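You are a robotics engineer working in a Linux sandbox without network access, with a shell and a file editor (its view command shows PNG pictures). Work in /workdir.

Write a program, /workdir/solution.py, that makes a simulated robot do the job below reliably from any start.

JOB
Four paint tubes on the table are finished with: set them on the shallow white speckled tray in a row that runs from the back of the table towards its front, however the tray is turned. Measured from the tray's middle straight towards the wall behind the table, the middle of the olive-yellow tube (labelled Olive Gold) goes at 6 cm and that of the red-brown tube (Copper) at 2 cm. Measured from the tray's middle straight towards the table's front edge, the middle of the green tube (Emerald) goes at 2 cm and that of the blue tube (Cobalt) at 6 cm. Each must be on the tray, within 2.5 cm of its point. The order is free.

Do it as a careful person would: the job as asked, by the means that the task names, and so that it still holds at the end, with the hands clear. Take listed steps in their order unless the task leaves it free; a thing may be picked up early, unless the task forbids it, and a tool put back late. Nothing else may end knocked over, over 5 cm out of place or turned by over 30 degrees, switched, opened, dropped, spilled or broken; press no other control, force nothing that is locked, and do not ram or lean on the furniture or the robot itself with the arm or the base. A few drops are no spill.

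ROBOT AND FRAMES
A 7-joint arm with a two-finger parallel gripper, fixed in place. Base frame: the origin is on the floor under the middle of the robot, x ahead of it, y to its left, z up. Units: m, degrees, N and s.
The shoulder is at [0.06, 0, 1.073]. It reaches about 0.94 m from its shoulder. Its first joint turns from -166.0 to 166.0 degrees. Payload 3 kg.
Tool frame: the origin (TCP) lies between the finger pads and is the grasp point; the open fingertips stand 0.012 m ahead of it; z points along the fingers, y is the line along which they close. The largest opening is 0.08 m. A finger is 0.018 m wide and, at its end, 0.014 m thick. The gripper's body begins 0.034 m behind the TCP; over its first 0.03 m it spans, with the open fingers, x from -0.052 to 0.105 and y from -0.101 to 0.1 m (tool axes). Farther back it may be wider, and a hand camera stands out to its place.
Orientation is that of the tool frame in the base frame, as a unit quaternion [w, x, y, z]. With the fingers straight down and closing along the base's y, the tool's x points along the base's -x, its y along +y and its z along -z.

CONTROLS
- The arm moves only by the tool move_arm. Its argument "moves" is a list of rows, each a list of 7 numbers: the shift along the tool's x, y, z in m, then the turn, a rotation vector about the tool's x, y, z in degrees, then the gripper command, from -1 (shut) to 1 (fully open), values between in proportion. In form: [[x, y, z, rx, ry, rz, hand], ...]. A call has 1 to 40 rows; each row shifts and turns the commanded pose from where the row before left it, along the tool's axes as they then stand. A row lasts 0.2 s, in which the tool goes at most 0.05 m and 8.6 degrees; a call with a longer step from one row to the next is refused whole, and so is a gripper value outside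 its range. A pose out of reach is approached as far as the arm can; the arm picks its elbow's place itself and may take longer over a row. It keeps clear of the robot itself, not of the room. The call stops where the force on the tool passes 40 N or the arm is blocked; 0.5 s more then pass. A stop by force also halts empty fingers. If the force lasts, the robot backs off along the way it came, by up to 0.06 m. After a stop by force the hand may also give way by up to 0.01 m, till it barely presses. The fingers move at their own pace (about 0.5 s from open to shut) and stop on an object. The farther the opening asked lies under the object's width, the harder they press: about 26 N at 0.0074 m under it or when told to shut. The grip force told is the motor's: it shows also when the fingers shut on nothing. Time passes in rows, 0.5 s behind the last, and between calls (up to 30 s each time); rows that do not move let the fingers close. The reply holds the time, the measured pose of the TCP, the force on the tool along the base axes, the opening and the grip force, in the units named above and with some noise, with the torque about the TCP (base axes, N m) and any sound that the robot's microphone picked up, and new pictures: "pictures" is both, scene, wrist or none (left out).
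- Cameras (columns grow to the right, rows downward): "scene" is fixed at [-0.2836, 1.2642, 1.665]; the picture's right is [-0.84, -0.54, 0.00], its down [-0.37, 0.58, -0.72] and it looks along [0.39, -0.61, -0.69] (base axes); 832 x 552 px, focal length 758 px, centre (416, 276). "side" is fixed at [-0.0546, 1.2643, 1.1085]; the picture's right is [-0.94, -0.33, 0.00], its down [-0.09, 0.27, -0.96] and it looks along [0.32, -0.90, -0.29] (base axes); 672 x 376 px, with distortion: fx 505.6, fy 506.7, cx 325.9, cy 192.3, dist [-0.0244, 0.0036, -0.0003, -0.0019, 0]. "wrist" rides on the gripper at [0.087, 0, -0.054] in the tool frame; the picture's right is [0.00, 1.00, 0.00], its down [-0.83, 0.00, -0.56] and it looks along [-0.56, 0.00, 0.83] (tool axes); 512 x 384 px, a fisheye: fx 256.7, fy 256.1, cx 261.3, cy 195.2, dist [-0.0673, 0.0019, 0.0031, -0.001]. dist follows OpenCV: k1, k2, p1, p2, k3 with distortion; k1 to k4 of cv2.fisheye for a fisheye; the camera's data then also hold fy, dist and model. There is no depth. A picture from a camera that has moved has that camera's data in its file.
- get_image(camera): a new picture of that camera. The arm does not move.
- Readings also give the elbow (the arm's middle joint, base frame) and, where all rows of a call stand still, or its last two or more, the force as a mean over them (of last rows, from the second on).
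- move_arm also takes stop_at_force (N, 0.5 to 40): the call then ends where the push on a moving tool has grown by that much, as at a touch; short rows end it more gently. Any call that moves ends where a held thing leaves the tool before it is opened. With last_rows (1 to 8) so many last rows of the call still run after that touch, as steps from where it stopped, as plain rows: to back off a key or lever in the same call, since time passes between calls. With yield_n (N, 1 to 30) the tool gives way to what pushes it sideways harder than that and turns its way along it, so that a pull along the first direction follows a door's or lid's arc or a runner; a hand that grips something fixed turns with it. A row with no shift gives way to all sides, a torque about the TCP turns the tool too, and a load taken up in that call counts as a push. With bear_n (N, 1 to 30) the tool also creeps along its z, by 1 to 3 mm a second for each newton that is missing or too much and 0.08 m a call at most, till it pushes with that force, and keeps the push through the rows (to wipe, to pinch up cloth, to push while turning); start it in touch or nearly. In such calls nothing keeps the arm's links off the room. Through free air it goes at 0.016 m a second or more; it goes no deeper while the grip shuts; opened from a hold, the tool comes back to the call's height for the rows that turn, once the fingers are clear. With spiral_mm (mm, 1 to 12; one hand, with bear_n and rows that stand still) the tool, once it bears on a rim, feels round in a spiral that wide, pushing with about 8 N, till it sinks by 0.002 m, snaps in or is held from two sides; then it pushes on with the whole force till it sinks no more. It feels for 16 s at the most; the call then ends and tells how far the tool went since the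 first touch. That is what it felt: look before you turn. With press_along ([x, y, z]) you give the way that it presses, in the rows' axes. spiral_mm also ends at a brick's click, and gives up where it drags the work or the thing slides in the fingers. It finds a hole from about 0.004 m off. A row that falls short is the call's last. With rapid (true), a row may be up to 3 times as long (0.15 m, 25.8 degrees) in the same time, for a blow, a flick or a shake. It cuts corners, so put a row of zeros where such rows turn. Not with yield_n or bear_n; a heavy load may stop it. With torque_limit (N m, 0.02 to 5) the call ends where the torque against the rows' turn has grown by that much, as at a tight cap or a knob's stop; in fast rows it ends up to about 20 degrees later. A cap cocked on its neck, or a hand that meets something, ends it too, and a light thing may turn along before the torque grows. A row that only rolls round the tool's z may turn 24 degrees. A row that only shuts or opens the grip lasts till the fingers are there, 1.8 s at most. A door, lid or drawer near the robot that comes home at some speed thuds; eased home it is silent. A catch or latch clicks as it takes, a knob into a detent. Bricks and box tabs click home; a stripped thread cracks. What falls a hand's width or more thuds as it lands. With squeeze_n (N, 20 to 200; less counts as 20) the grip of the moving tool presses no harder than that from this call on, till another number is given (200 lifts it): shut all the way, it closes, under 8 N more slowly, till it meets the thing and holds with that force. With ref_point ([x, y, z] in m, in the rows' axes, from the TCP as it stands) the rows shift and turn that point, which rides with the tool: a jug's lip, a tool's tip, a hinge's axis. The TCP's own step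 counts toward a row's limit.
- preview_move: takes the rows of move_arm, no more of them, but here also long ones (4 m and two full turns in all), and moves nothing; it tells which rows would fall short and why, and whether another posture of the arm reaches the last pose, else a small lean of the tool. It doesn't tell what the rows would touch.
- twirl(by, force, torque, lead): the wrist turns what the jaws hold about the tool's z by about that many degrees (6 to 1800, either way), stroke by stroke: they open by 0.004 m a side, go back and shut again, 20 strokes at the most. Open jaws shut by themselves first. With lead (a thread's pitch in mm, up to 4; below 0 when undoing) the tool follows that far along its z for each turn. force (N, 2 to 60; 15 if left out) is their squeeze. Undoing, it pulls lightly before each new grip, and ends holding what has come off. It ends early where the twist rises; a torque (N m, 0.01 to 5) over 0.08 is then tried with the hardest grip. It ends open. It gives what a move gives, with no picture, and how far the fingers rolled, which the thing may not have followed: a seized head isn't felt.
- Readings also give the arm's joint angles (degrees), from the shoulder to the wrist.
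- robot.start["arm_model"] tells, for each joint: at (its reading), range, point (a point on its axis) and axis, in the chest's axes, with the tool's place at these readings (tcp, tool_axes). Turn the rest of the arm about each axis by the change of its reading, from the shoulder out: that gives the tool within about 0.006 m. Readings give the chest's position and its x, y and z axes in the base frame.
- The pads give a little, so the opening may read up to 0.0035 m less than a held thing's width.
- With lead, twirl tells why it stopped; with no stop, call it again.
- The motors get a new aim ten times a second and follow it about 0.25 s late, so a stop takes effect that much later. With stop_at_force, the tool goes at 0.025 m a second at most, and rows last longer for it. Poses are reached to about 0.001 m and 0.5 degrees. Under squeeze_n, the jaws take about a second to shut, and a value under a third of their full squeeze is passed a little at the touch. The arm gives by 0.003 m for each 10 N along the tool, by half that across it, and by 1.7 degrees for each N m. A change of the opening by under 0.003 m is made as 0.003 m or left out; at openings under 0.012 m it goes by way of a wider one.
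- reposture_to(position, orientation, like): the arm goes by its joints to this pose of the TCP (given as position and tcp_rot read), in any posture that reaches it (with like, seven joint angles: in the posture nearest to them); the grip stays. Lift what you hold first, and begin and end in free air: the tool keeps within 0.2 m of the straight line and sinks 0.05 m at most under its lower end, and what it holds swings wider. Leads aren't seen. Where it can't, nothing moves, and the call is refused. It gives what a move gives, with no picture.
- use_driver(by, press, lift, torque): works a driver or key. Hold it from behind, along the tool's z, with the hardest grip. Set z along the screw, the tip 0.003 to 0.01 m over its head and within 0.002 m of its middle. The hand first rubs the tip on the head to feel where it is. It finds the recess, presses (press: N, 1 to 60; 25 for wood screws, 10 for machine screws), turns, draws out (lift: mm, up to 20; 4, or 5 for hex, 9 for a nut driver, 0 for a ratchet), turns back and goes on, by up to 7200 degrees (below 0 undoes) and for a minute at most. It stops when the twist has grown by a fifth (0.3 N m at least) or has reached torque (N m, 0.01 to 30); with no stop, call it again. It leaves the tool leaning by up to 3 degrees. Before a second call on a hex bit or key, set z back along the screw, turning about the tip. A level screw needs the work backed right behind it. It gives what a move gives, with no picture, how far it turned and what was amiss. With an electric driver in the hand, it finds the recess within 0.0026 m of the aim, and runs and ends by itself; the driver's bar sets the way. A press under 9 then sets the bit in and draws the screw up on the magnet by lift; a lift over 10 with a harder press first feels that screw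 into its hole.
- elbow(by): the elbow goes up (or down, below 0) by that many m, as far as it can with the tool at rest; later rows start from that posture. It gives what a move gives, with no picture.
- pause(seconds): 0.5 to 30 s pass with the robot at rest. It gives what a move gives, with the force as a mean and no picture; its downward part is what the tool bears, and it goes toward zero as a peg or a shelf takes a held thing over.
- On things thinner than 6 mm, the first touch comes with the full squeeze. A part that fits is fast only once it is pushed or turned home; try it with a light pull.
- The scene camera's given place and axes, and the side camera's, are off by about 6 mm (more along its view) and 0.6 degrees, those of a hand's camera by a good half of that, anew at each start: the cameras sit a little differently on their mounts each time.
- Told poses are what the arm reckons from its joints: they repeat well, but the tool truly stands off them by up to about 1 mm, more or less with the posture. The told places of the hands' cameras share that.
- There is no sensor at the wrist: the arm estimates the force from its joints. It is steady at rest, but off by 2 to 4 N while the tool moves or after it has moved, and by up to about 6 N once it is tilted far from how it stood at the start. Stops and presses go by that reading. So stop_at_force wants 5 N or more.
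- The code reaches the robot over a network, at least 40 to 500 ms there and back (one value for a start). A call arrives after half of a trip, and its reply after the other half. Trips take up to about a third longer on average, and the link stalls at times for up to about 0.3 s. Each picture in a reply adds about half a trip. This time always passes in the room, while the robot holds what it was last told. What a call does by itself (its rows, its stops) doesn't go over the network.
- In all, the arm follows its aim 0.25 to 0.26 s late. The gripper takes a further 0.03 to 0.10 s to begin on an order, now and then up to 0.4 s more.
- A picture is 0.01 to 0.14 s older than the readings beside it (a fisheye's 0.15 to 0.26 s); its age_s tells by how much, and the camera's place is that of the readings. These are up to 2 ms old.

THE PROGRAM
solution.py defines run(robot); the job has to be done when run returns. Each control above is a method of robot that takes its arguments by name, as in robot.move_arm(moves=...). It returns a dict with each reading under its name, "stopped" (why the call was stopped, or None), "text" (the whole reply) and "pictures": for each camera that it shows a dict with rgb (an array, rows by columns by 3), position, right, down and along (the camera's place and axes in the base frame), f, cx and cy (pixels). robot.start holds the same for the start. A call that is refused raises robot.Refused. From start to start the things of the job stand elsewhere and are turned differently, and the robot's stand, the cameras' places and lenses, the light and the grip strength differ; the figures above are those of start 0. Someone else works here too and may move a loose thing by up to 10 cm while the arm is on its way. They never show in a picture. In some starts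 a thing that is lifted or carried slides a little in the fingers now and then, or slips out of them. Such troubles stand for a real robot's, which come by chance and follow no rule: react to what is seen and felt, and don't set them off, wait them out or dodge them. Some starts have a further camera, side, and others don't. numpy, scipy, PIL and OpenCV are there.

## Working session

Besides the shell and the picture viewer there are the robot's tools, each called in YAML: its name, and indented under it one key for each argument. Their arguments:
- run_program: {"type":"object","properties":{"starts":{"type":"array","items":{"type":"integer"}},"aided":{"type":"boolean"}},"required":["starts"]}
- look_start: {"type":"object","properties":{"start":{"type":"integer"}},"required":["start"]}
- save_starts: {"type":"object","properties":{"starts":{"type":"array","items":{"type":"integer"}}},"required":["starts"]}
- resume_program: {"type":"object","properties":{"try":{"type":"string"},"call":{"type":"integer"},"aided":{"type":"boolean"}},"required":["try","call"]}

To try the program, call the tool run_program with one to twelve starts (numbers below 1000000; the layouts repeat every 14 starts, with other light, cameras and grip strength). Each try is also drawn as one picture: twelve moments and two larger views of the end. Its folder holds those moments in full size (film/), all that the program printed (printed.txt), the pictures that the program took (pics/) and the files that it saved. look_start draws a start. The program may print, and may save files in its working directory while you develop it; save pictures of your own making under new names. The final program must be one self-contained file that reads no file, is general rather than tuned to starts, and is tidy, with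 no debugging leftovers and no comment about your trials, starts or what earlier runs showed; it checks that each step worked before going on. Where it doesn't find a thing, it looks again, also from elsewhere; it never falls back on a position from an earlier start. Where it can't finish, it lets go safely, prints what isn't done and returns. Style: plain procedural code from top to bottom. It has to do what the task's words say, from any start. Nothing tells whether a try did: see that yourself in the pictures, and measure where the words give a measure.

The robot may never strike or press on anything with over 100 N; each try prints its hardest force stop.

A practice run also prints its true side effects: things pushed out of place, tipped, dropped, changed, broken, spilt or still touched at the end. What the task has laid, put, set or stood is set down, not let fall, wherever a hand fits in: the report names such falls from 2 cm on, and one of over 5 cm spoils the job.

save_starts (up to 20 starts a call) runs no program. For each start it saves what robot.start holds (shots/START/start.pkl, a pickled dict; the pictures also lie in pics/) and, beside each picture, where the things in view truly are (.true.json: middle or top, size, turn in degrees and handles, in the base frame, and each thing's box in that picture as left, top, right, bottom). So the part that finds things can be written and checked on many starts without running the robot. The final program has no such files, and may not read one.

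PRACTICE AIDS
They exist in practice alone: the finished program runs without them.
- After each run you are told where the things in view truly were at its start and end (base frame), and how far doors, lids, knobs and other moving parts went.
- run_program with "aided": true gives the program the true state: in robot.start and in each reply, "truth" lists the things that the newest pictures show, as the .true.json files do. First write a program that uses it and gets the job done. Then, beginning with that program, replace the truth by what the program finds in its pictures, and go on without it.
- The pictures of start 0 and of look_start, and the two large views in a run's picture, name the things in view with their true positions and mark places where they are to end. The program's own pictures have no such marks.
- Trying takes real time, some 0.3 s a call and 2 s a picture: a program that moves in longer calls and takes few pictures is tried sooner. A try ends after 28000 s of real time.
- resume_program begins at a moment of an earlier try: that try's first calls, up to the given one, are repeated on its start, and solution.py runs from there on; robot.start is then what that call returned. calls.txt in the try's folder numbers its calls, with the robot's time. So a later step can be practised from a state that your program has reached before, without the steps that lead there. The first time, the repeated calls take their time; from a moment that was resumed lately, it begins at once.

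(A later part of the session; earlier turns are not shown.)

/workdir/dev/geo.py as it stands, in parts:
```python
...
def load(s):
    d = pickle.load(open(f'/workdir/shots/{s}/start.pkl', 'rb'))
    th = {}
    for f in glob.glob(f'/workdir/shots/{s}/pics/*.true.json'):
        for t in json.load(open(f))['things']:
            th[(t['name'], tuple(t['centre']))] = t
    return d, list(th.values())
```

run_program:
  starts: [1,2,3,4,5,6,7,8,9,10,11,12]
  aided: true

```text
start 1: the program ran to its end; ended at 67 s after 42 calls; force stops 0; side effects: none; picture: runs/006_start1/film.png
truly, at the start (base frame, m): paint tube middle [0.011, 0.61, 0.767], turned 90.0 degrees; wipes tub lid middle [0.193, 0.498, 0.765], turned 0.0 degrees; paint tube middle [0.392, 0.603, 0.767], turned 93.0 degrees; paint tube middle [0.011, 0.51, 0.767], turned 90.0 degrees; paint tube middle [0.392, 0.506, 0.767], turned 94.0 degrees; tube cap middle [0.354, 0.503, 0.772], turned 94.0 degrees; tube cap middle [-0.027, 0.51, 0.772], turned 90.0 degrees; tube cap middle [0.354, 0.601, 0.772], turned 93.0 degrees; tube cap middle [-0.027, 0.61, 0.772], turned 90.0 degrees
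truly, at the end (base frame, m): paint tube middle [0.194, 0.563, 0.777], turned 90.0 degrees; wipes tub lid middle [0.193, 0.498, 0.765], turned 0.0 degrees; paint tube middle [0.193, 0.52, 0.777], turned 90.0 degrees; paint tube middle [0.193, 0.477, 0.777], turned 90.0 degrees; paint tube middle [0.194, 0.433, 0.777], turned 91.0 degrees; tube cap middle [0.154, 0.477, 0.782], turned 90.0 degrees; tube cap middle [0.154, 0.52, 0.782], turned 90.0 degrees; tube cap middle [0.156, 0.433, 0.782], turned 91.0 degrees; tube cap middle [0.155, 0.563, 0.782], turned 90.0 degrees
truly, parts that move: paper tin lid turns from 0 (shut) to 150 (open) degrees: -0 at the start, -0 to -0 on the way, -0 at the end; mixing flap turns from 0 (shut) to 184 (open) degrees: 184 at the start, 184 to 184 on the way, 184 at the end
held 0 0.0213 0.0213 [([0.012, -0.0, -0.008], 90.0, 83)]
held 2 0.0213 0.0213 [([0.012, 0.001, -0.007], 90.0, 83)]
held 1 0.0213 0.0213 [([0.012, -0.0, -0.008], 90.0, 83)]
held 3 0.0213 0.0213 [([0.013, 0.0, -0.008], 91.0, 83)]

start 2: the program ran to its end; ended at 70 s after 42 calls; force stops 0; side effects: none; picture: runs/006_start2/film.png
truly, at the start (base frame, m): paint tube middle [0.061, 0.66, 0.767], turned 90.0 degrees; wipes tub lid middle [0.262, 0.581, 0.765], turned 0.0 degrees; paint tube middle [0.442, 0.653, 0.767], turned 93.0 degrees; paint tube middle [0.061, 0.56, 0.767], turned 90.0 degrees; paint tube middle [0.442, 0.556, 0.767], turned 94.0 degrees; tube cap middle [0.023, 0.56, 0.772], turned 90.0 degrees; tube cap middle [0.404, 0.553, 0.772], turned 94.0 degrees; tube cap middle [0.023, 0.66, 0.772], turned 90.0 degrees; tube cap middle [0.404, 0.651, 0.772], turned 93.0 degrees
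truly, at the end (base frame, m): paint tube middle [0.263, 0.644, 0.777], turned 90.0 degrees; wipes tub lid middle [0.262, 0.581, 0.765], turned 0.0 degrees; paint tube middle [0.263, 0.603, 0.777], turned 90.0 degrees; paint tube middle [0.262, 0.559, 0.777], turned 89.0 degrees; paint tube middle [0.263, 0.516, 0.777], turned 91.0 degrees; tube cap middle [0.224, 0.603, 0.782], turned 90.0 degrees; tube cap middle [0.223, 0.56, 0.782], turned 89.0 degrees; tube cap middle [0.224, 0.645, 0.782], turned 90.0 degrees; tube cap middle [0.224, 0.516, 0.782], turned 91.0 degrees; half pan middle [0.227, 0.994, 0.769], turned 10.0 degrees
truly, parts that move: paper tin lid turns from 0 (shut) to 150 (open) degrees: -0 at the start, -0 to -0 on the way, -0 at the end; mixing flap turns from 0 (shut) to 184 (open) degrees: 184 at the start, 184 to 184 on the way, 184 at the end
held 0 0.0212 0.0212 [([0.012, -0.001, -0.006], 90.0, 83)]
held 2 0.0212 0.0212 [([0.012, -0.0, -0.008], 90.0, 83)]
held 1 0.0212 0.0212 [([0.012, -0.0, -0.008], 89.0, 82)]
held 3 0.0212 0.0212 [([0.012, -0.0, -0.007], 91.0, 83)]

start 3: the program ran to its end; ended at 66 s after 42 calls; force stops 0; side effects: none; picture: runs/006_start3/film.png
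truly, at the start (base frame, m): paint tube middle [0.011, 0.66, 0.767], turned 90.0 degrees; wipes tub lid middle [0.238, 0.58, 0.765], turned 0.0 degrees; paint tube middle [0.392, 0.653, 0.767], turned 93.0 degrees; paint tube middle [0.011, 0.56, 0.767], turned 90.0 degrees; paint tube middle [0.392, 0.556, 0.767], turned 94.0 degrees; tube cap middle [-0.027, 0.56, 0.772], turned 90.0 degrees; tube cap middle [-0.027, 0.66, 0.772], turned 90.0 degrees; steel ruler middle [-0.19, 0.76, 0.761], turned 2.0 degrees; pencil middle [-0.17, 0.805, 0.763], turned -3.0 degrees; eraser middle [-0.32, 0.815, 0.766], turned 25.0 degrees
truly, at the end (base frame, m): paint tube middle [0.238, 0.645, 0.777], turned 90.0 degrees; wipes tub lid middle [0.238, 0.58, 0.765], turned 0.0 degrees; paint tube middle [0.238, 0.602, 0.777], turned 90.0 degrees; paint tube middle [0.238, 0.559, 0.777], turned 90.0 degrees; paint tube middle [0.239, 0.516, 0.777], turned 91.0 degrees; tube cap middle [0.2, 0.559, 0.782], turned 90.0 degrees; tube cap middle [0.2, 0.602, 0.782], turned 90.0 degrees; tube cap middle [0.2, 0.515, 0.782], turned 91.0 degrees; tube cap middle [0.2, 0.645, 0.782], turned 90.0 degrees; mixing flap middle [0.431, 0.959, 0.773], turned to 184.0 degrees (shut 0.0, open 184.0)
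truly, parts that move: mixing flap turns from 0 (shut) to 184 (open) degrees: 184 at the start, 184 to 184 on the way, 184 at the end; paper tin lid turns from 0 (shut) to 150 (open) degrees: -0 at the start, -0 to -0 on the way, -0 at the end
held 0 0.0213 0.0213 [([0.013, -0.0, -0.007], 90.0, 83)]
held 2 0.0215 0.0215 [([0.011, 0.0, -0.008], 90.0, 83)]
held 1 0.0213 0.0213 [([0.013, 0.0, -0.008], 90.0, 83)]
held 3 0.0213 0.0213 [([0.013, -0.0, -0.008], 91.0, 82)]

start 4: the program ran to its end; ended at 72 s after 42 calls; force stops 0; side effects: none; picture: runs/006_start4/film.png
truly, at the start (base frame, m): paint tube middle [0.011, 0.66, 0.767], turned 90.0 degrees; wipes tub lid middle [0.138, 0.647, 0.766], turned 0.0 degrees; paint tube middle [0.392, 0.653, 0.767], turned 93.0 degrees; paint tube middle [0.011, 0.56, 0.767], turned 90.0 degrees; paint tube middle [0.392, 0.556, 0.767], turned 94.0 degrees; tube cap middle [0.354, 0.553, 0.772], turned 94.0 degrees; tube cap middle [0.354, 0.651, 0.772], turned 93.0 degrees
truly, at the end (base frame, m): paint tube middle [0.138, 0.712, 0.778], turned 90.0 degrees; wipes tub lid middle [0.138, 0.647, 0.766], turned 0.0 degrees; paint tube middle [0.138, 0.669, 0.778], turned 90.0 degrees; paint tube middle [0.139, 0.626, 0.778], turned 90.0 degrees; paint tube middle [0.139, 0.583, 0.777], turned 91.0 degrees; tube cap middle [0.1, 0.669, 0.783], turned 90.0 degrees; tube cap middle [0.1, 0.626, 0.783], turned 90.0 degrees; tube cap middle [0.1, 0.712, 0.783], turned 90.0 degrees; tube cap middle [0.1, 0.582, 0.782], turned 91.0 degrees; half pan middle [0.177, 0.994, 0.769], turned 10.0 degrees; half pan middle [0.196, 1.0, 0.768], turned -2.0 degrees; clear plastic bag middle [0.182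, 1.02, 0.77]; half pan middle [0.187, 1.02, 0.769], turned 0.0 degrees; steel ruler middle [-0.19, 0.76, 0.761], turned 2.0 degrees; pencil middle [-0.17, 0.805, 0.763], turned -3.0 degrees; half pan middle [0.166, 1.037, 0.769], turned 30.0 degrees
truly, parts that move: mixing flap turns from 0 (shut) to 184 (open) degrees: 184 at the start, 184 to 184 on the way, 184 at the end; paper tin lid turns from 0 (shut) to 150 (open) degrees: -0 at the start, -0 to -0 on the way, -0 at the end
held 0 0.0215 0.0215 [([0.013, 0.0, -0.007], 90.0, 83)]
held 2 0.0215 0.0215 [([0.013, 0.0, -0.008], 90.0, 83)]
held 1 0.0215 0.0215 [([0.013, 0.0, -0.008], 90.0, 83)]
held 3 0.0215 0.0215 [([0.012, 0.0, -0.007], 91.0, 83)]

start 5: the program ran to its end; ended at 73 s after 42 calls; force stops 0; side effects: none; picture: runs/006_start5/film.png
truly, at the start (base frame, m): paint tube middle [0.011, 0.71, 0.767], turned 90.0 degrees; wipes tub lid middle [0.143, 0.712, 0.766], turned 0.0 degrees; paint tube middle [0.392, 0.703, 0.767], turned 93.0 degrees; paint tube middle [0.011, 0.61, 0.767], turned 90.0 degrees; paint tube middle [0.392, 0.606, 0.767], turned 94.0 degrees; tube cap middle [-0.027, 0.61, 0.772], turned 90.0 degrees; tube cap middle [-0.027, 0.71, 0.772], turned 90.0 degrees
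truly, at the end (base frame, m): paint tube middle [0.144, 0.778, 0.778], turned 90.0 degrees; wipes tub lid middle [0.143, 0.712, 0.766], turned 0.0 degrees; paint tube middle [0.144, 0.734, 0.778], turned 90.0 degrees; paint tube middle [0.143, 0.691, 0.778], turned 90.0 degrees; paint tube middle [0.144, 0.648, 0.777], turned 90.0 degrees; tube cap middle [0.106, 0.734, 0.783], turned 90.0 degrees; tube cap middle [0.104, 0.691, 0.783], turned 90.0 degrees; tube cap middle [0.105, 0.778, 0.783], turned 90.0 degrees; tube cap middle [0.105, 0.648, 0.782], turned 90.0 degrees; half pan middle [0.177, 1.044, 0.769], turned 10.0 degrees; half pan middle [0.196, 1.05, 0.768], turned -2.0 degrees; clear plastic bag middle [0.182, 1.07, 0.77]; half pan middle [0.166, 1.087, 0.769], turned 30.0 degrees; pencil middle [-0.17, 0.855, 0.763], turned -3.0 degrees; steel ruler middle [-0.19, 0.81, 0.761], turned 2.0 degrees; half pan middle [0.189, 1.093, 0.769], turned -13.0 degrees
truly, parts that move: mixing flap turns from 0 (shut) to 184 (open) degrees: 184 at the start, 184 to 184 on the way, 184 at the end; paper tin lid turns from 0 (shut) to 150 (open) degrees: -0 at the start, -0 to -0 on the way, -0 at the end
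held 0 0.0214 0.0214 [([0.012, 0.0, -0.006], 90.0, 83)]
held 2 0.0214 0.0214 [([0.013, 0.001, -0.006], 90.0, 83)]
held 1 0.0214 0.0214 [([0.012, 0.0, -0.008], 90.0, 83)]
held 3 0.0214 0.0214 [([0.012, 0.001, -0.007], 91.0, 83)]

start 6: the program ran to its end; ended at 77 s after 49 calls; force stops 0; side effects: none; picture: runs/006_start6/film.png
truly, at the start (base frame, m): paint tube middle [0.475, 0.53, 0.767], turned 45.0 degrees; wipes tub lid middle [0.554, 0.27, 0.765], turned -45.0 degrees; paint tube middle [0.739, 0.255, 0.767], turned 48.0 degrees; paint tube middle [0.404, 0.459, 0.767], turned 45.0 degrees; paint tube middle [0.671, 0.186, 0.767], turned 49.0 degrees
truly, at the end (base frame, m): paint tube middle [0.599, 0.315, 0.777], turned 46.0 degrees; wipes tub lid middle [0.555, 0.27, 0.765], turned -45.0 degrees; paint tube middle [0.57, 0.285, 0.777], turned 45.0 degrees; paint tube middle [0.54, 0.255, 0.777], turned 45.0 degrees; paint tube middle [0.515, 0.219, 0.777], turned 45.0 degrees; tube cap middle [0.513, 0.282, 0.782], turned 45.0 degrees; tube cap middle [0.543, 0.312, 0.782], turned 45.0 degrees; tube cap middle [0.488, 0.246, 0.782], turned 45.0 degrees; tube cap middle [0.572, 0.342, 0.782], turned 46.0 degrees
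truly, parts that move: paper tin lid turns from 0 (shut) to 150 (open) degrees: -0 at the start, -0 to -0 on the way, -0 at the end; mixing flap turns from 0 (shut) to 184 (open) degrees: 184 at the start, 184 to 184 on the way, 184 at the end
held 0 0.0215 0.0215 [([0.008, -0.008, -0.007], 46.0, 82)]
STOP lift 27.5 [0.73, 0.263, 0.8183] 0.0086 stopped in row 3: the held thing left the tool; the commanded pose is now the measured one 0, -300.0]
chest position: [0.0, 0.0, 1.0729]
chest axes: [[1.0, 0.0, 0.0], [0.0, 1.0, 0.0], [0.0, 0.0, 1.0]]
stopped in row 3: the held thing left the tool; the commanded pose is now the measured one
SLIPPED 2 [0.73, 0.263, 0.8183] 0.0086
TUBE MOVED 2 29.8 [0.73, 0.263, 0.767] 48.0 [0.738, 0.25, 0.767] 46.0 83
held 2 0.0215 0.0215 [([0.008, -0.008, -0.007], 45.0, 83)]
held 1 0.0215 0.0215 [([0.009, -0.008, -0.009], 45.0, 83)]
held 3 0.0215 0.0208 [([0.011, -0.011, -0.008], 45.0, 83)]

start 7: the program ran to its end; ended at 102 s after 55 calls; force stops 0; side effects: none; picture: runs/006_start7/film.png
truly, at the start (base frame, m): paint tube middle [0.011, 0.71, 0.767], turned 90.0 degrees; wipes tub lid middle [0.214, 0.704, 0.766], turned 0.0 degrees; paint tube middle [0.392, 0.703, 0.767], turned 93.0 degrees; paint tube middle [0.011, 0.61, 0.767], turned 90.0 degrees; paint tube middle [0.392, 0.606, 0.767], turned 94.0 degrees; tube cap middle [-0.027, 0.61, 0.772], turned 90.0 degrees; tube cap middle [0.354, 0.603, 0.772], turned 94.0 degrees; tube cap middle [-0.027, 0.71, 0.772], turned 90.0 degrees; tube cap middle [0.354, 0.701, 0.772], turned 93.0 degrees
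truly, at the end (base frame, m): paint tube middle [0.108, 0.816, 0.769], turned 108.0 degrees; wipes tub lid middle [0.215, 0.704, 0.766], turned 0.0 degrees; paint tube middle [0.217, 0.726, 0.778], turned 89.0 degrees; paint tube middle [0.219, 0.683, 0.778], turned 92.0 degrees; paint tube middle [0.219, 0.64, 0.777], turned 90.0 degrees; tube cap middle [0.18, 0.682, 0.783], turned 92.0 degrees; tube cap middle [0.179, 0.727, 0.783], turned 89.0 degrees; tube cap middle [0.181, 0.64, 0.782], turned 90.0 degrees; tube cap middle [0.072, 0.804, 0.774], turned 108.0 degrees; half pan middle [0.177, 1.044, 0.769], turned 10.0 degrees; half pan middle [0.196, 1.05, 0.768], turned -2.0 degrees; mixing flap middle [0.431, 1.009, 0.773], turned to 184.0 degrees (shut 0.0, open 184.0); clear plastic bag middle [0.182, 1.07, 0.77]; half pan middle [0.187, 1.07, 0.769], turned 0.0 degrees; pan rack spring tab middle [0.383, 1.05, 0.769], turned to -1.3 degrees (shut -5.0, open 12.0); pan rack spring tab middle [0.399, 1.049, 0.769], turned to -1.3 degrees (shut -5.0, open 12.0)
truly, parts that move: mixing flap turns from 0 (shut) to 184 (open) degrees: 184 at the start, 184 to 184 on the way, 184 at the end; pan rack spring tab turns from -5 (shut) to 12 (open) degrees: -1.3 at the start, -1.3 to -1.3 on the way, -1.3 at the end; pan rack spring tab turns from -5 (shut) to 12 (open) degrees: -1.3 at the start, -1.3 to -1.3 on the way, -1.3 at the end; paper tin lid turns from 0 (shut) to 150 (open) degrees: -0 at the start, -0 to -0 on the way, -0 at the end; pan rack spring tab turns from -5 (shut) to 12 (open) degrees: -1.3 at the start, -1.3 to -1.3 on the way, -1.3 at the end
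STOP over0 15.2 [0.1875, 0.7647, 0.8176] 0.0 stopped in row 6: the held thing left the tool; the commanded pose is now the measured one position: [0.0, 0.0001, 1.0731]
chest axes: [[1.0, -0.0001, 0.0], [0.0001, 1.0, -0.0001], [0.0, 0.0001, 1.0]]
stopped in row 6: the held thing left the tool; the commanded pose is now the measured one
SLIPPED 0 [0.1875, 0.7647, 0.8176] 0.0
TUBE MOVED 0 17.6 [0.1875, 0.7647, 0.767] 90.0 [0.108, 0.816, 0.769] 108.0 83
SHORT hover0 [0.097 0.812 0.86 ] [0.1033, 0.8067, 0.8596] [85.0, 74.3, 6.1, 29.9, -5.9, 75.8, 71.3]
SHORT near [0.097 0.812 0.806] [0.1004, 0.8066, 0.8424] [85.8, 76.9, 4.7, 27.6, -4.6, 75.5, 71.0]
SHORT down [0.097 0.812 0.776] [0.0993, 0.8058, 0.8231] [86.0, 79.3, 4.5, 25.9, -4.4, 74.7, 71.0]
MISSED 0 0.0
SHORT  [0.097 0.812 0.86 ] [0.0982, 0.8066, 0.8358] [86.0, 78.1, 4.5, 26.3, -4.5, 75.5, 70.6]
SHORT hover0 [0.097 0.812 0.86 ] [0.098, 0.8067, 0.8399] [86.1, 78.7, 4.7, 24.6, -4.6, 76.5, 70.5]
SHORT near [0.097 0.812 0.806] [0.098, 0.8064, 0.8349] [86.1, 78.0, 4.4, 26.5, -4.5, 75.4, 70.6]
SHORT down [0.097 0.812 0.776] [0.0975, 0.8061, 0.8249] [86.3, 79.9, 4.2, 24.6, -4.3, 75.4, 70.1]
MISSED 0 0.0
SHORT  [0.097 0.812 0.86 ] [0.0964, 0.806, 0.8362] [86.5, 79.9, 4.0, 22.9, -4.0, 77.1, 70.1]
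SHORT hover0 [0.097 0.812 0.86 ] [0.0973, 0.8064, 0.8426] [86.3, 77.6, 3.9, 26.2, -3.9, 76.2, 70.1]
SHORT near [0.097 0.812 0.806] [0.0962, 0.8066, 0.8367] [86.4, 77.9, 3.9, 26.5, -3.9, 75.5, 70.2]
SHORT down [0.097 0.812 0.776] [0.0971, 0.8063, 0.8276] [86.3, 78.5, 3.8, 26.8, -3.9, 74.6, 70.1]
MISSED 0 0.0
SHORT  [0.097 0.812 0.86 ] [0.0966, 0.8067, 0.8391] [86.5, 79.7, 3.8, 22.9, -3.9, 77.1, 70.1]
held 2 0.0212 0.021 [([0.014, 0.0, -0.009], 89.0, 83)]
held 1 0.0212 0.0208 [([0.016, 0.0, -0.009], 91.0, 84)]
held 3 0.0212 0.0208 [([0.016, 0.0, -0.008], 90.0, 83)]

start 8: the program ran to its end; ended at 72 s after 42 calls; force stops 0; side effects: none; picture: runs/006_start8/film.png
truly, at the start (base frame, m): paint tube middle [0.404, 0.459, 0.767], turned 45.0 degrees; wipes tub lid middle [0.501, 0.196, 0.765], turned -45.0 degrees; paint tube middle [0.668, 0.185, 0.767], turned 48.0 degrees; paint tube middle [0.333, 0.388, 0.767], turned 45.0 degrees; paint tube middle [0.6, 0.116, 0.767], turned 50.0 degrees; tube cap middle [0.571, 0.141, 0.772], turned 50.0 degrees; tube cap middle [0.64, 0.21, 0.772], turned 48.0 degrees
truly, at the end (base frame, m): paint tube middle [0.548, 0.242, 0.777], turned 45.0 degrees; wipes tub lid middle [0.502, 0.196, 0.765], turned -45.0 degrees; paint tube middle [0.518, 0.211, 0.777], turned 45.0 degrees; paint tube middle [0.487, 0.181, 0.777], turned 45.0 degrees; paint tube middle [0.457, 0.15, 0.777], turned 45.0 degrees; tube cap middle [0.491, 0.238, 0.782], turned 45.0 degrees; tube cap middle [0.46, 0.208, 0.782], turned 45.0 degrees; tube cap middle [0.43, 0.178, 0.782], turned 45.0 degrees; tube cap middle [0.52, 0.269, 0.782], turned 45.0 degrees
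truly, parts that move: paper tin lid turns from 0 (shut) to 150 (open) degrees: -0 at the start, -0 to -0 on the way, -0 at the end; mixing flap turns from 0 (shut) to 184 (open) degrees: 184 at the start, 184 to 184 on the way, 184 at the end
held 0 0.0213 0.0213 [([0.008, -0.008, -0.006], 45.0, 83)]
held 2 0.0213 0.0213 [([0.009, -0.009, -0.007], 45.0, 83)]
held 1 0.0213 0.0213 [([0.009, -0.008, -0.009], 45.0, 83)]
held 3 0.0213 0.0213 [([0.009, -0.008, -0.007], 45.0, 83)]

start 9: the program ran to its end; ended at 78 s after 42 calls; force stops 0; side effects: none; picture: runs/006_start9/film.png
truly, at the start (base frame, m): paint tube middle [0.061, 0.71, 0.767], turned 90.0 degrees; wipes tub lid middle [0.197, 0.675, 0.765], turned 0.0 degrees; paint tube middle [0.442, 0.703, 0.767], turned 93.0 degrees; paint tube middle [0.061, 0.61, 0.767], turned 90.0 degrees; paint tube middle [0.442, 0.606, 0.767], turned 94.0 degrees; tube cap middle [0.404, 0.603, 0.772], turned 94.0 degrees; tube cap middle [0.404, 0.701, 0.772], turned 93.0 degrees
truly, at the end (base frame, m): paint tube middle [0.199, 0.74, 0.777], turned 90.0 degrees; wipes tub lid middle [0.197, 0.676, 0.765], turned 0.0 degrees; paint tube middle [0.197, 0.697, 0.777], turned 90.0 degrees; paint tube middle [0.197, 0.655, 0.777], turned 90.0 degrees; paint tube middle [0.197, 0.612, 0.777], turned 90.0 degrees; tube cap middle [0.159, 0.697, 0.782], turned 90.0 degrees; tube cap middle [0.158, 0.655, 0.782], turned 90.0 degrees; tube cap middle [0.16, 0.74, 0.782], turned 90.0 degrees; tube cap middle [0.159, 0.611, 0.782], turned 90.0 degrees; half pan middle [0.227, 1.044, 0.769], turned 10.0 degrees; half pan middle [0.246, 1.05, 0.768], turned -2.0 degrees; clear plastic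 bag middle [0.232, 1.07, 0.77]; steel ruler middle [-0.14, 0.81, 0.761], turned 2.0 degrees; half pan middle [0.237, 1.07, 0.769], turned 0.0 degrees; pencil middle [-0.12, 0.855, 0.763], turned -3.0 degrees; half pan middle [0.216, 1.087, 0.769], turned 30.0 degrees
truly, parts that move: mixing flap turns from 0 (shut) to 184 (open) degrees: 184 at the start, 184 to 184 on the way, 184 at the end; paper tin lid turns from 0 (shut) to 150 (open) degrees: -0 at the start, -0 to -0 on the way, -0 at the end
held 0 0.0212 0.0212 [([0.013, -0.0, -0.007], 90.0, 82)]
held 2 0.0214 0.0212 [([0.012, 0.0, -0.008], 90.0, 83)]
held 1 0.0214 0.0214 [([0.012, 0.0, -0.008], 90.0, 83)]
held 3 0.0214 0.0214 [([0.012, -0.0, -0.008], 91.0, 83)]

start 10: the program ran to its end; ended at 114 s after 57 calls; force stops 0; side effects: none; picture: runs/006_start10/film.png
truly, at the start (base frame, m): paint tube middle [0.011, 0.71, 0.767], turned 90.0 degrees; wipes tub lid middle [0.159, 0.679, 0.765], turned 0.0 degrees; paint tube middle [0.392, 0.703, 0.767], turned 93.0 degrees; paint tube middle [0.011, 0.61, 0.767], turned 90.0 degrees; paint tube middle [0.392, 0.606, 0.767], turned 94.0 degrees; tube cap middle [0.354, 0.603, 0.772], turned 94.0 degrees; tube cap middle [0.354, 0.701, 0.772], turned 93.0 degrees; tube cap middle [-0.027, 0.61, 0.772], turned 90.0 degrees; tube cap middle [-0.027, 0.71, 0.772], turned 90.0 degrees
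truly, at the end (base frame, m): paint tube middle [0.159, 0.744, 0.777], turned 90.0 degrees; wipes tub lid middle [0.159, 0.68, 0.765], turned 0.0 degrees; paint tube middle [0.159, 0.701, 0.777], turned 90.0 degrees; paint tube middle [0.159, 0.659, 0.777], turned 90.0 degrees; paint tube middle [0.162, 0.616, 0.777], turned 90.0 degrees; tube cap middle [0.121, 0.701, 0.782], turned 90.0 degrees; tube cap middle [0.121, 0.659, 0.782], turned 90.0 degrees; tube cap middle [0.124, 0.616, 0.782], turned 90.0 degrees; tube cap middle [0.121, 0.744, 0.782], turned 90.0 degrees; half pan middle [0.177, 1.044, 0.769], turned 10.0 degrees; half pan middle [0.196, 1.05, 0.768], turned -2.0 degrees; clear plastic bag middle [0.182, 1.07, 0.77]; steel ruler middle [-0.19, 0.81, 0.761], turned 2.0 degrees; mixing flap middle [0.431, 1.009, 0.773], turned to 184.0 degrees (shut 0.0, open 184.0); pencil middle [-0.17, 0.855, 0.763], turned -3.0 degrees; half pan middle [0.166, 1.087, 0.769], turned 30.0 degrees
truly, parts that move: mixing flap turns from 0 (shut) to 184 (open) degrees: 184 at the start, 184 to 184 on the way, 184 at the end; paper tin lid turns from 0 (shut) to 150 (open) degrees: -0 at the start, -0 to -0 on the way, -0 at the end
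held 0 0.0214 0.0214 [([0.012, 0.0, -0.008], 90.0, 82)]
STOP over2 37.1 [0.2791, 0.7025, 0.8175] 0.0 stopped in row 3: the held thing left the tool; the commanded pose is now the measured one chest position: [0.0, -0.0001, 1.0729]
chest axes: [[1.0, 0.0002, 0.0], [-0.0002, 1.0, 0.0], [0.0, 0.0, 1.0]]
stopped in row 3: the held thing left the tool; the commanded pose is now the measured one
SLIPPED 2 [0.2791, 0.7025, 0.8175] 0.0
TUBE MOVED 2 39.8 [0.2791, 0.7025, 0.767] 93.0 [0.368, 0.705, 0.767] 93.0 83
held 2 0.0212 0.0212 [([0.012, 0.0, -0.008], 90.0, 83)]
STOP lift 70.0 [-0.0007, 0.6098, 0.818] 0.0102 stopped in row 3: the held thing left the tool; the commanded pose is now the measured one  position: [0.0, -0.0001, 1.0729]
chest axes: [[1.0, 0.0, 0.0], [0.0, 1.0, 0.0], [0.0, 0.0, 1.0]]
heard: thud
stopped in row 3: the held thing left the tool; the commanded pose is now the measured one
SLIPPED 1 [-0.0007, 0.6098, 0.818] 0.0102
TUBE MOVED 1 72.6 [-0.0007, 0.6098, 0.767] 90.0 [0.025, 0.622, 0.767] 80.0 83
held 1 0.0212 0.0212 [([0.012, 0.0, -0.009], 89.0, 83)]
held 3 0.0214 0.0209 [([0.015, -0.0, -0.008], 90.0, 84)]

start 11: the program ran to its end; ended at 113 s after 60 calls; force stops 0; side effects: none; picture: runs/006_start11/film.png
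truly, at the start (base frame, m): paint tube middle [0.404, 0.459, 0.767], turned 45.0 degrees; wipes tub lid middle [0.546, 0.257, 0.765], turned -45.0 degrees; paint tube middle [0.668, 0.185, 0.767], turned 48.0 degrees; paint tube middle [0.333, 0.388, 0.767], turned 45.0 degrees; paint tube middle [0.6, 0.116, 0.767], turned 50.0 degrees; tube cap middle [0.571, 0.141, 0.772], turned 50.0 degrees; tube cap middle [0.64, 0.21, 0.772], turned 48.0 degrees
truly, at the end (base frame, m): paint tube middle [0.498, 0.401, 0.767], turned -125.0 degrees; wipes tub lid middle [0.547, 0.257, 0.765], turned -45.0 degrees; paint tube middle [0.562, 0.272, 0.777], turned 45.0 degrees; paint tube middle [0.532, 0.242, 0.777], turned 45.0 degrees; paint tube middle [0.502, 0.212, 0.777], turned 45.0 degrees; tube cap middle [0.535, 0.299, 0.782], turned 45.0 degrees; tube cap middle [0.504, 0.27, 0.782], turned 45.0 degrees; tube cap middle [0.475, 0.24, 0.782], turned 45.0 degrees; tube cap middle [0.467, 0.423, 0.772], turned -125.0 degrees; mixing flap middle [0.912, 0.374, 0.773], turned to 184.0 degrees (shut 0.0, open 184.0); half pan middle [0.775, 0.569, 0.768], turned -47.0 degrees; half pan middle [0.914, 0.444, 0.77], turned -48.0 degrees; half pan middle [0.926, 0.431, 0.77], turned -48.0 degrees; half pan middle [0.937, 0.419, 0.77], turned -48.0 degrees; clear plastic bag middle [0.779, 0.593, 0.77]; half pan middle [0.948, 0.407, 0.77], turned -48.0 degrees
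truly, parts that move: mixing flap turns from 0 (shut) to 184 (open) degrees: 184 at the start, 184 to 184 on the way, 184 at the end; paper tin lid turns from 0 (shut) to 150 (open) degrees: -0 at the start, -0 to -0 on the way, -0 at the end
STOP lift 12.3 [0.3953, 0.4676, 0.8185] 0.0085 stopped in row 3: the held thing left the tool; the commanded pose is now the measured one t position: [-0.0001, -0.0001, 1.0732]
chest axes: [[1.0, 0.0, 0.0], [0.0, 1.0, 0.0001], [0.0, -0.0001, 1.0]]
stopped in row 3: the held thing left the tool; the commanded pose is now the measured one
SLIPPED 0 [0.3953, 0.4676, 0.8185] 0.0085
TUBE MOVED 0 14.8 [0.3953, 0.4676, 0.767] 45.0 [0.413, 0.451, 0.767] 45.0 83
STOP lift 25.1 [0.4044, 0.46, 0.8176] 0.0058 stopped in row 3: the held thing left the tool; the commanded pose is now the measured one 50.0]
chest position: [-0.0001, -0.0, 1.0732]
chest axes: [[1.0, 0.0, 0.0], [0.0, 1.0, 0.0], [0.0, 0.0, 1.0]]
stopped in row 3: the held thing left the tool; the commanded pose is now the measured one
SLIPPED 0 [0.4044, 0.46, 0.8176] 0.0058
TUBE MOVED 0 27.5 [0.4044, 0.46, 0.767] 45.0 [0.42, 0.443, 0.767] 44.0 83
STOP over0 37.8 [0.5068, 0.3734, 0.8174] 0.0 stopped in row 4: the held thing left the tool; the commanded pose is now the measured one hest position: [-0.0001, -0.0, 1.0732]
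chest axes: [[1.0, -0.0001, 0.0], [0.0001, 1.0, 0.0], [0.0, 0.0, 1.0]]
stopped in row 4: the held thing left the tool; the commanded pose is now the measured one
SLIPPED 0 [0.5068, 0.3734, 0.8174] 0.0
TUBE MOVED 0 40.5 [0.5068, 0.3734, 0.767] 44.0 [0.476, 0.395, 0.767] 46.0 83
STOP lift 49.2 [0.4673, 0.4024, 0.8181] 0.0058 stopped in row 3: the held thing left the tool; the commanded pose is now the measured one 40.0]
chest position: [-0.0001, -0.0, 1.0732]
chest axes: [[1.0, 0.0, 0.0], [0.0, 1.0, 0.0], [0.0, 0.0, 1.0]]
stopped in row 3: the held thing left the tool; the commanded pose is now the measured one
SLIPPED 0 [0.4673, 0.4024, 0.8181] 0.0058
held 2 0.0214 0.0214 [([0.009, -0.008, -0.007], 46.0, 83)]
held 1 0.0214 0.0214 [([0.008, -0.009, -0.006], 45.0, 83)]
held 3 0.0214 0.0214 [([0.009, -0.008, -0.007], 44.0, 83)]

start 12: the program ran to its end; ended at 74 s after 42 calls; force stops 0; side effects: none; picture: runs/006_start12/film.png
truly, at the start (base frame, m): paint tube middle [0.011, 0.71, 0.767], turned 90.0 degrees; wipes tub lid middle [0.224, 0.694, 0.765], turned 0.0 degrees; paint tube middle [0.392, 0.703, 0.767], turned 93.0 degrees; paint tube middle [0.011, 0.61, 0.767], turned 90.0 degrees; paint tube middle [0.392, 0.606, 0.767], turned 94.0 degrees; tube cap middle [-0.027, 0.61, 0.772], turned 90.0 degrees; tube cap middle [-0.027, 0.71, 0.772], turned 90.0 degrees; steel ruler middle [-0.19, 0.81, 0.761], turned 2.0 degrees
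truly, at the end (base frame, m): paint tube middle [0.224, 0.758, 0.777], turned 90.0 degrees; wipes tub lid middle [0.224, 0.694, 0.765], turned 0.0 degrees; paint tube middle [0.224, 0.716, 0.777], turned 91.0 degrees; paint tube middle [0.225, 0.672, 0.777], turned 90.0 degrees; paint tube middle [0.225, 0.629, 0.777], turned 90.0 degrees; tube cap middle [0.187, 0.673, 0.782], turned 90.0 degrees; tube cap middle [0.186, 0.715, 0.782], turned 91.0 degrees; tube cap middle [0.186, 0.629, 0.782], turned 90.0 degrees; tube cap middle [0.185, 0.758, 0.782], turned 90.0 degrees; half pan middle [0.177, 1.044, 0.769], turned 10.0 degrees; mixing flap middle [0.431, 1.009, 0.773], turned to 184.0 degrees (shut 0.0, open 184.0); half pan middle [0.196, 1.05, 0.768], turned -2.0 degrees; clear plastic bag middle [0.182, 1.07, 0.77]; half pan middle [0.383, 1.06, 0.77], turned -3.0 degrees; half pan middle [0.4, 1.059, 0.77], turned -3.0 degrees; half pan middle [0.417, 1.059, 0.77], turned -3.0 degrees
truly, parts that move: mixing flap turns from 0 (shut) to 184 (open) degrees: 184 at the start, 184 to 184 on the way, 184 at the end; paper tin lid turns from 0 (shut) to 150 (open) degrees: -0 at the start, -0 to -0 on the way, -0 at the end
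held 0 0.0215 0.0215 [([0.011, -0.0, -0.009], 90.0, 83)]
held 2 0.0215 0.0215 [([0.012, -0.001, -0.007], 91.0, 82)]
held 1 0.0215 0.0215 [([0.013, -0.0, -0.008], 89.0, 83)]
held 3 0.0211 0.0211 [([0.013, -0.001, -0.007], 91.0, 83)]
```

```bash
cd /workdir && sed -i 's/, squeeze_n=20), .grip.)/), "grip")/' solution.py && grep -n grip\" solution.py && python3 -c "
import pickle, numpy as np, cv2
ims=[]
for s,sel in ((11,None),(7,None),(10,None)):
    L=pickle.load(open(f'runs/006_start{s}/log.pkl','rb'))
    print(s,[(i,t) for i,(t,r) in enumerate(L)])
for s,i in ((11,3),(11,9),(11,-1),(7,4),(7,5),(10,11)):
    L=pickle.load(open(f'runs/006_start{s}/log.pkl','rb'))
    im=L[i][1]['pictures']['wrist']['rgb'][:,:,::-1].copy()
    cv2.putText(im,f'{s} {i} {L[i][0]}',(10,30),0,0.8,(0,255,255),2)
    ims.append(im)
cv2.imwrite('dev/a.png',np.vstack([np.hstack(ims[i:i+3]) for i in range(0,len(ims),3)]))
"
```

```text
67:            r = keep(robot.move_arm(moves=[[0]*6 + [-1]] * 2), "grip")
11 [(0, 'start'), (1, 'survey'), (2, 'hover0'), (3, 'hover0'), (4, 'hover0'), (5, 'hover0'), (6, 'hover0'), (7, 'over0'), (8, 'hover0'), (9, 'hover0'), (10, 'hover2'), (11, 'over2'), (12, 'up2'), (13, 'hover1'), (14, 'over1'), (15, 'up1'), (16, 'hover3'), (17, 'over3'), (18, 'up3'), (19, 'end')]
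7 [(0, 'start'), (1, 'survey'), (2, 'hover0'), (3, 'over0'), (4, 'hover0'), (5, 'hover0'), (6, 'hover0'), (7, 'hover0'), (8, 'hover2'), (9, 'over2'), (10, 'up2'), (11, 'hover1'), (12, 'over1'), (13, 'up1'), (14, 'hover3'), (15, 'over3'), (16, 'up3'), (17, 'end')]
10 [(0, 'start'), (1, 'survey'), (2, 'hover0'), (3, 'over0'), (4, 'up0'), (5, 'hover2'), (6, 'over2'), (7, 'hover2'), (8, 'hover2'), (9, 'over2'), (10, 'up2'), (11, 'hover1'), (12, 'hover1'), (13, 'hover1'), (14, 'over1'), (15, 'up1'), (16, 'hover3'), (17, 'over3'), (18, 'up3'), (19, 'end')]
```

View /workdir/dev/a.png

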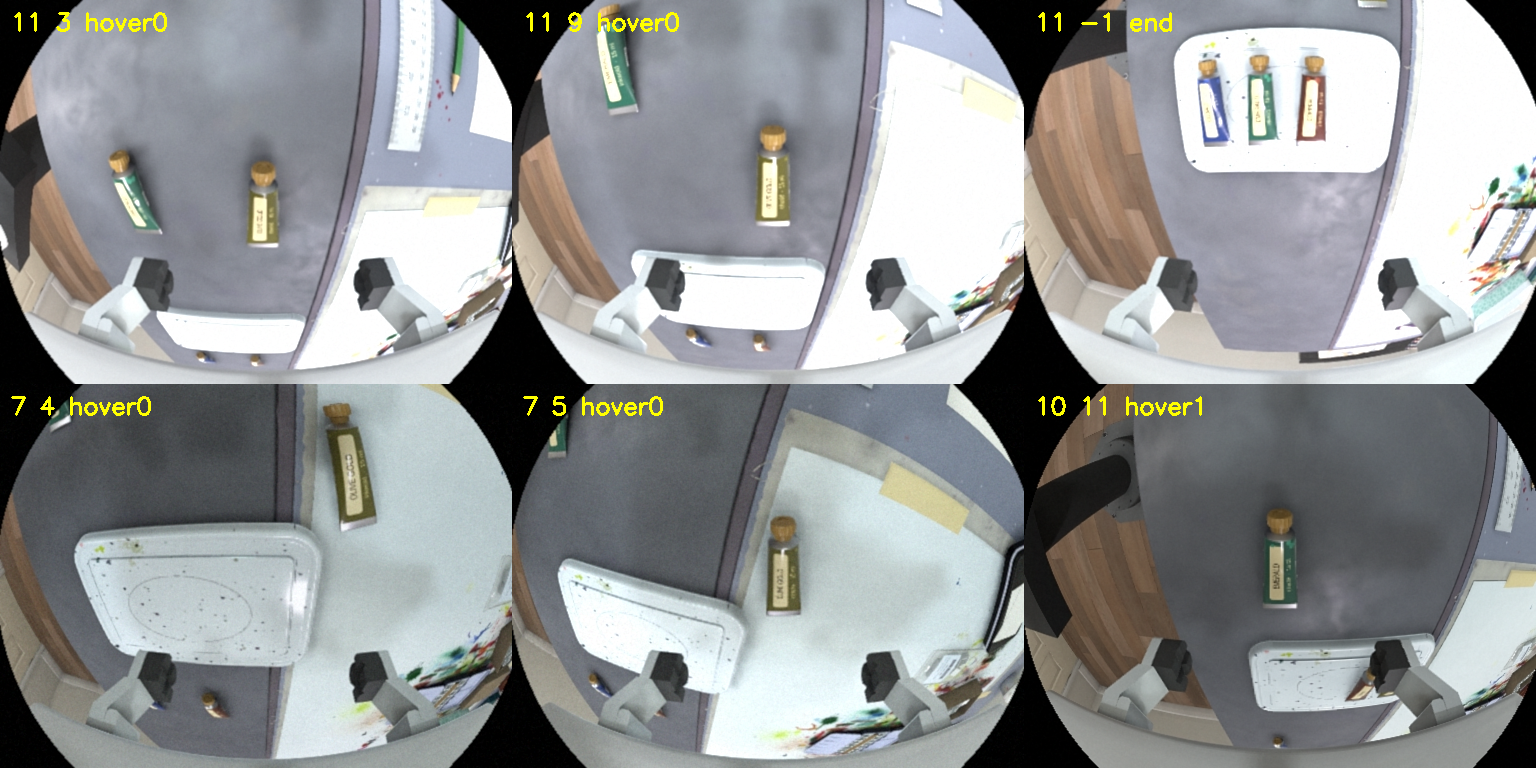

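run_program:
  starts: [6,7,10,11]
  aided: true

```text
start 6: the program ran to its end; ended at 75 s after 49 calls; force stops 0; side effects: none; picture: runs/007_start6/film.png
truly, at the start (base frame, m): paint tube middle [0.475, 0.53, 0.767], turned 45.0 degrees; wipes tub lid middle [0.554, 0.27, 0.765], turned -45.0 degrees; paint tube middle [0.739, 0.255, 0.767], turned 48.0 degrees; paint tube middle [0.404, 0.459, 0.767], turned 45.0 degrees; paint tube middle [0.671, 0.186, 0.767], turned 49.0 degrees
truly, at the end (base frame, m): paint tube middle [0.6, 0.316, 0.777], turned 45.0 degrees; wipes tub lid middle [0.555, 0.27, 0.765], turned -45.0 degrees; paint tube middle [0.573, 0.282, 0.777], turned 45.0 degrees; paint tube middle [0.54, 0.254, 0.777], turned 45.0 degrees; paint tube middle [0.509, 0.224, 0.777], turned 45.0 degrees; tube cap middle [0.546, 0.309, 0.782], turned 45.0 degrees; tube cap middle [0.513, 0.281, 0.782], turned 45.0 degrees; tube cap middle [0.572, 0.343, 0.782], turned 45.0 degrees; tube cap middle [0.482, 0.251, 0.782], turned 45.0 degrees
truly, parts that move: paper tin lid turns from 0 (shut) to 150 (open) degrees: -0 at the start, -0 to -0 on the way, -0 at the end; mixing flap turns from 0 (shut) to 184 (open) degrees: 184 at the start, 184 to 184 on the way, 184 at the end
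held 0 0.0211 0.0211 [([0.008, -0.009, -0.008], 45.0, 83)]
STOP lift 26.4 [0.7296, 0.2629, 0.8179] 0.0 stopped in row 3: the held thing left the tool; the commanded pose is now the measured one 0, -300.0]
chest position: [0.0, 0.0, 1.0729]
chest axes: [[1.0, 0.0, 0.0], [0.0, 1.0, 0.0], [0.0, 0.0, 1.0]]
stopped in row 3: the held thing left the tool; the commanded pose is now the measured one
SLIPPED 2 [0.7296, 0.2629, 0.8179] 0.0
TUBE MOVED 2 28.2 [0.7296, 0.2629, 0.767] 48.0 [0.739, 0.246, 0.767] 55.0 83
held 2 0.0208 0.0205 [([0.011, -0.012, -0.008], 45.0, 86)]
held 1 0.0208 0.0208 [([0.009, -0.009, -0.008], 45.0, 83)]
held 3 0.0211 0.0211 [([0.009, -0.008, -0.007], 46.0, 83)]

start 7: the program ran to its end; ended at 77 s after 42 calls; force stops 0; side effects: none; picture: runs/007_start7/film.png
truly, at the start (base frame, m): paint tube middle [0.011, 0.71, 0.767], turned 90.0 degrees; wipes tub lid middle [0.214, 0.704, 0.766], turned 0.0 degrees; paint tube middle [0.392, 0.703, 0.767], turned 93.0 degrees; paint tube middle [0.011, 0.61, 0.767], turned 90.0 degrees; paint tube middle [0.392, 0.606, 0.767], turned 94.0 degrees; tube cap middle [-0.027, 0.61, 0.772], turned 90.0 degrees; tube cap middle [0.354, 0.603, 0.772], turned 94.0 degrees; tube cap middle [-0.027, 0.71, 0.772], turned 90.0 degrees; tube cap middle [0.354, 0.701, 0.772], turned 93.0 degrees
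truly, at the end (base frame, m): paint tube middle [0.219, 0.769, 0.778], turned 91.0 degrees; wipes tub lid middle [0.214, 0.704, 0.766], turned 0.0 degrees; paint tube middle [0.214, 0.726, 0.778], turned 90.0 degrees; paint tube middle [0.215, 0.682, 0.778], turned 90.0 degrees; paint tube middle [0.217, 0.64, 0.777], turned 90.0 degrees; tube cap middle [0.176, 0.726, 0.783], turned 90.0 degrees; tube cap middle [0.176, 0.682, 0.783], turned 90.0 degrees; tube cap middle [0.18, 0.769, 0.783], turned 91.0 degrees; tube cap middle [0.179, 0.64, 0.782], turned 90.0 degrees; half pan middle [0.177, 1.044, 0.769], turned 10.0 degrees; half pan middle [0.196, 1.05, 0.768], turned -2.0 degrees; mixing flap middle [0.431, 1.009, 0.773], turned to 184.0 degrees (shut 0.0, open 184.0); clear plastic bag middle [0.182, 1.07, 0.77]; half pan middle [0.187, 1.07, 0.769], turned 0.0 degrees; pan rack spring tab middle [0.383, 1.05, 0.769], turned to -1.3 degrees (shut -5.0, open 12.0); pan rack spring tab middle [0.399, 1.049, 0.769], turned to -1.3 degrees (shut -5.0, open 12.0)
truly, parts that move: mixing flap turns from 0 (shut) to 184 (open) degrees: 184 at the start, 184 to 184 on the way, 184 at the end; pan rack spring tab turns from -5 (shut) to 12 (open) degrees: -1.3 at the start, -1.3 to -1.3 on the way, -1.3 at the end; pan rack spring tab turns from -5 (shut) to 12 (open) degrees: -1.3 at the start, -1.3 to -1.3 on the way, -1.3 at the end; paper tin lid turns from 0 (shut) to 150 (open) degrees: -0 at the start, -0 to -0 on the way, -0 at the end; pan rack spring tab turns from -5 (shut) to 12 (open) degrees: -1.3 at the start, -1.3 to -1.3 on the way, -1.3 at the end
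held 0 0.021 0.0204 [([0.016, 0.001, -0.012], 91.0, 86)]
held 2 0.021 0.021 [([0.013, 0.0, -0.007], 91.0, 82)]
held 1 0.021 0.021 [([0.013, 0.001, -0.008], 90.0, 83)]
held 3 0.021 0.0208 [([0.016, -0.0, -0.007], 90.0, 84)]

start 10: the program ran to its end; ended at 93 s after 50 calls; force stops 0; side effects: none; picture: runs/007_start10/film.png
truly, at the start (base frame, m): paint tube middle [0.011, 0.71, 0.767], turned 90.0 degrees; wipes tub lid middle [0.159, 0.679, 0.765], turned 0.0 degrees; paint tube middle [0.392, 0.703, 0.767], turned 93.0 degrees; paint tube middle [0.011, 0.61, 0.767], turned 90.0 degrees; paint tube middle [0.392, 0.606, 0.767], turned 94.0 degrees; tube cap middle [0.354, 0.603, 0.772], turned 94.0 degrees; tube cap middle [0.354, 0.701, 0.772], turned 93.0 degrees; tube cap middle [-0.027, 0.61, 0.772], turned 90.0 degrees; tube cap middle [-0.027, 0.71, 0.772], turned 90.0 degrees
truly, at the end (base frame, m): paint tube middle [0.163, 0.744, 0.777], turned 90.0 degrees; wipes tub lid middle [0.159, 0.68, 0.765], turned 0.0 degrees; paint tube middle [0.159, 0.701, 0.777], turned 90.0 degrees; paint tube middle [0.16, 0.659, 0.777], turned 90.0 degrees; paint tube middle [0.159, 0.616, 0.777], turned 91.0 degrees; tube cap middle [0.122, 0.659, 0.782], turned 90.0 degrees; tube cap middle [0.12, 0.701, 0.782], turned 90.0 degrees; tube cap middle [0.125, 0.744, 0.782], turned 90.0 degrees; tube cap middle [0.121, 0.616, 0.782], turned 91.0 degrees; half pan middle [0.177, 1.044, 0.769], turned 10.0 degrees; half pan middle [0.196, 1.05, 0.768], turned -2.0 degrees; clear plastic bag middle [0.182, 1.07, 0.77]; steel ruler middle [-0.19, 0.81, 0.761], turned 2.0 degrees; pencil middle [-0.17, 0.855, 0.763], turned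 -3.0 degrees; mixing flap middle [0.431, 1.009, 0.773], turned to 184.0 degrees (shut 0.0, open 184.0); half pan middle [0.166, 1.087, 0.769], turned 30.0 degrees
truly, parts that move: mixing flap turns from 0 (shut) to 184 (open) degrees: 184 at the start, 184 to 184 on the way, 184 at the end; paper tin lid turns from 0 (shut) to 150 (open) degrees: -0 at the start, -0 to -0 on the way, -0 at the end
held 0 0.021 0.021 [([0.011, 0.0, -0.007], 90.0, 83)]
held 2 0.0208 0.0208 [([0.012, 0.001, -0.008], 90.0, 83)]
STOP over1 51.5 [0.1415, 0.6569, 0.8186] 0.0 stopped in row 4: the held thing left the tool; the commanded pose is now the measured one st position: [0.0001, -0.0001, 1.0729]
chest axes: [[1.0, -0.0001, 0.0], [0.0001, 1.0, 0.0], [0.0, 0.0, 1.0]]
stopped in row 4: the held thing left the tool; the commanded pose is now the measured one
SLIPPED 1 [0.1415, 0.6569, 0.8186] 0.0
TUBE MOVED 1 54.2 [0.1415, 0.6569, 0.767] 90.0 [0.104, 0.641, 0.777] 89.0 83
held 1 0.0208 0.0208 [([0.014, -0.0, -0.008], 90.0, 82)]
held 3 0.0209 0.0209 [([0.012, 0.0, -0.008], 91.0, 83)]

start 11: the program ran to its end; ended at 104 s after 57 calls; force stops 0; side effects: none; picture: runs/007_start11/film.png
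truly, at the start (base frame, m): paint tube middle [0.404, 0.459, 0.767], turned 45.0 degrees; wipes tub lid middle [0.546, 0.257, 0.765], turned -45.0 degrees; paint tube middle [0.668, 0.185, 0.767], turned 48.0 degrees; paint tube middle [0.333, 0.388, 0.767], turned 45.0 degrees; paint tube middle [0.6, 0.116, 0.767], turned 50.0 degrees; tube cap middle [0.571, 0.141, 0.772], turned 50.0 degrees; tube cap middle [0.64, 0.21, 0.772], turned 48.0 degrees
truly, at the end (base frame, m): paint tube middle [0.592, 0.303, 0.777], turned -136.0 degrees; wipes tub lid middle [0.547, 0.257, 0.765], turned -45.0 degrees; paint tube middle [0.563, 0.272, 0.777], turned 45.0 degrees; paint tube middle [0.534, 0.241, 0.777], turned 45.0 degrees; paint tube middle [0.501, 0.212, 0.777], turned 45.0 degrees; tube cap middle [0.507, 0.268, 0.782], turned 45.0 degrees; tube cap middle [0.535, 0.299, 0.782], turned 45.0 degrees; tube cap middle [0.565, 0.33, 0.782], turned -136.0 degrees; tube cap middle [0.474, 0.239, 0.782], turned 45.0 degrees; mixing flap middle [0.912, 0.374, 0.773], turned to 184.0 degrees (shut 0.0, open 184.0); half pan middle [0.775, 0.569, 0.768], turned -47.0 degrees; half pan middle [0.914, 0.444, 0.77], turned -48.0 degrees; half pan middle [0.926, 0.431, 0.77], turned -48.0 degrees; half pan middle [0.937, 0.419, 0.77], turned -48.0 degrees; clear plastic bag middle [0.779, 0.593, 0.77]; half pan middle [0.948, 0.407, 0.77], turned -48.0 degrees
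truly, parts that move: mixing flap turns from 0 (shut) to 184 (open) degrees: 184 at the start, 184 to 184 on the way, 184 at the end; paper tin lid turns from 0 (shut) to 150 (open) degrees: -0 at the start, -0 to -0 on the way, -0 at the end
STOP over0 13.2 [0.4925, 0.3866, 0.8179] 0.0 stopped in row 4: the held thing left the tool; the commanded pose is now the measured one sition: [-0.0001, -0.0, 1.0732]
chest axes: [[1.0, 0.0003, 0.0], [-0.0003, 1.0, 0.0001], [0.0, -0.0001, 1.0]]
stopped in row 4: the held thing left the tool; the commanded pose is now the measured one
SLIPPED 0 [0.4925, 0.3866, 0.8179] 0.0
TUBE MOVED 0 15.9 [0.4925, 0.3866, 0.767] 45.0 [0.492, 0.426, 0.767] -134.0 83
STOP lift 24.3 [0.4832, 0.434, 0.8171] 0.0 stopped in row 3: the held thing left the tool; the commanded pose is now the measured one st position: [-0.0001, 0.0001, 1.0732]
chest axes: [[1.0, 0.0, 0.0], [0.0, 1.0, -0.0001], [0.0, 0.0001, 1.0]]
stopped in row 3: the held thing left the tool; the commanded pose is now the measured one
SLIPPED 0 [0.4832, 0.434, 0.8171] 0.0
TUBE MOVED 0 26.8 [0.4832, 0.434, 0.767] -134.0 [0.497, 0.418, 0.767] -134.0 83
held 0 0.0211 0.0211 [([0.009, -0.009, -0.007], -136.0, 83)]
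held 2 0.0211 0.0211 [([0.009, -0.009, -0.008], 46.0, 83)]
held 1 0.0211 0.0211 [([0.008, -0.008, -0.008], 45.0, 83)]
held 3 0.0214 0.0214 [([0.008, -0.008, -0.007], 44.0, 83)]
```

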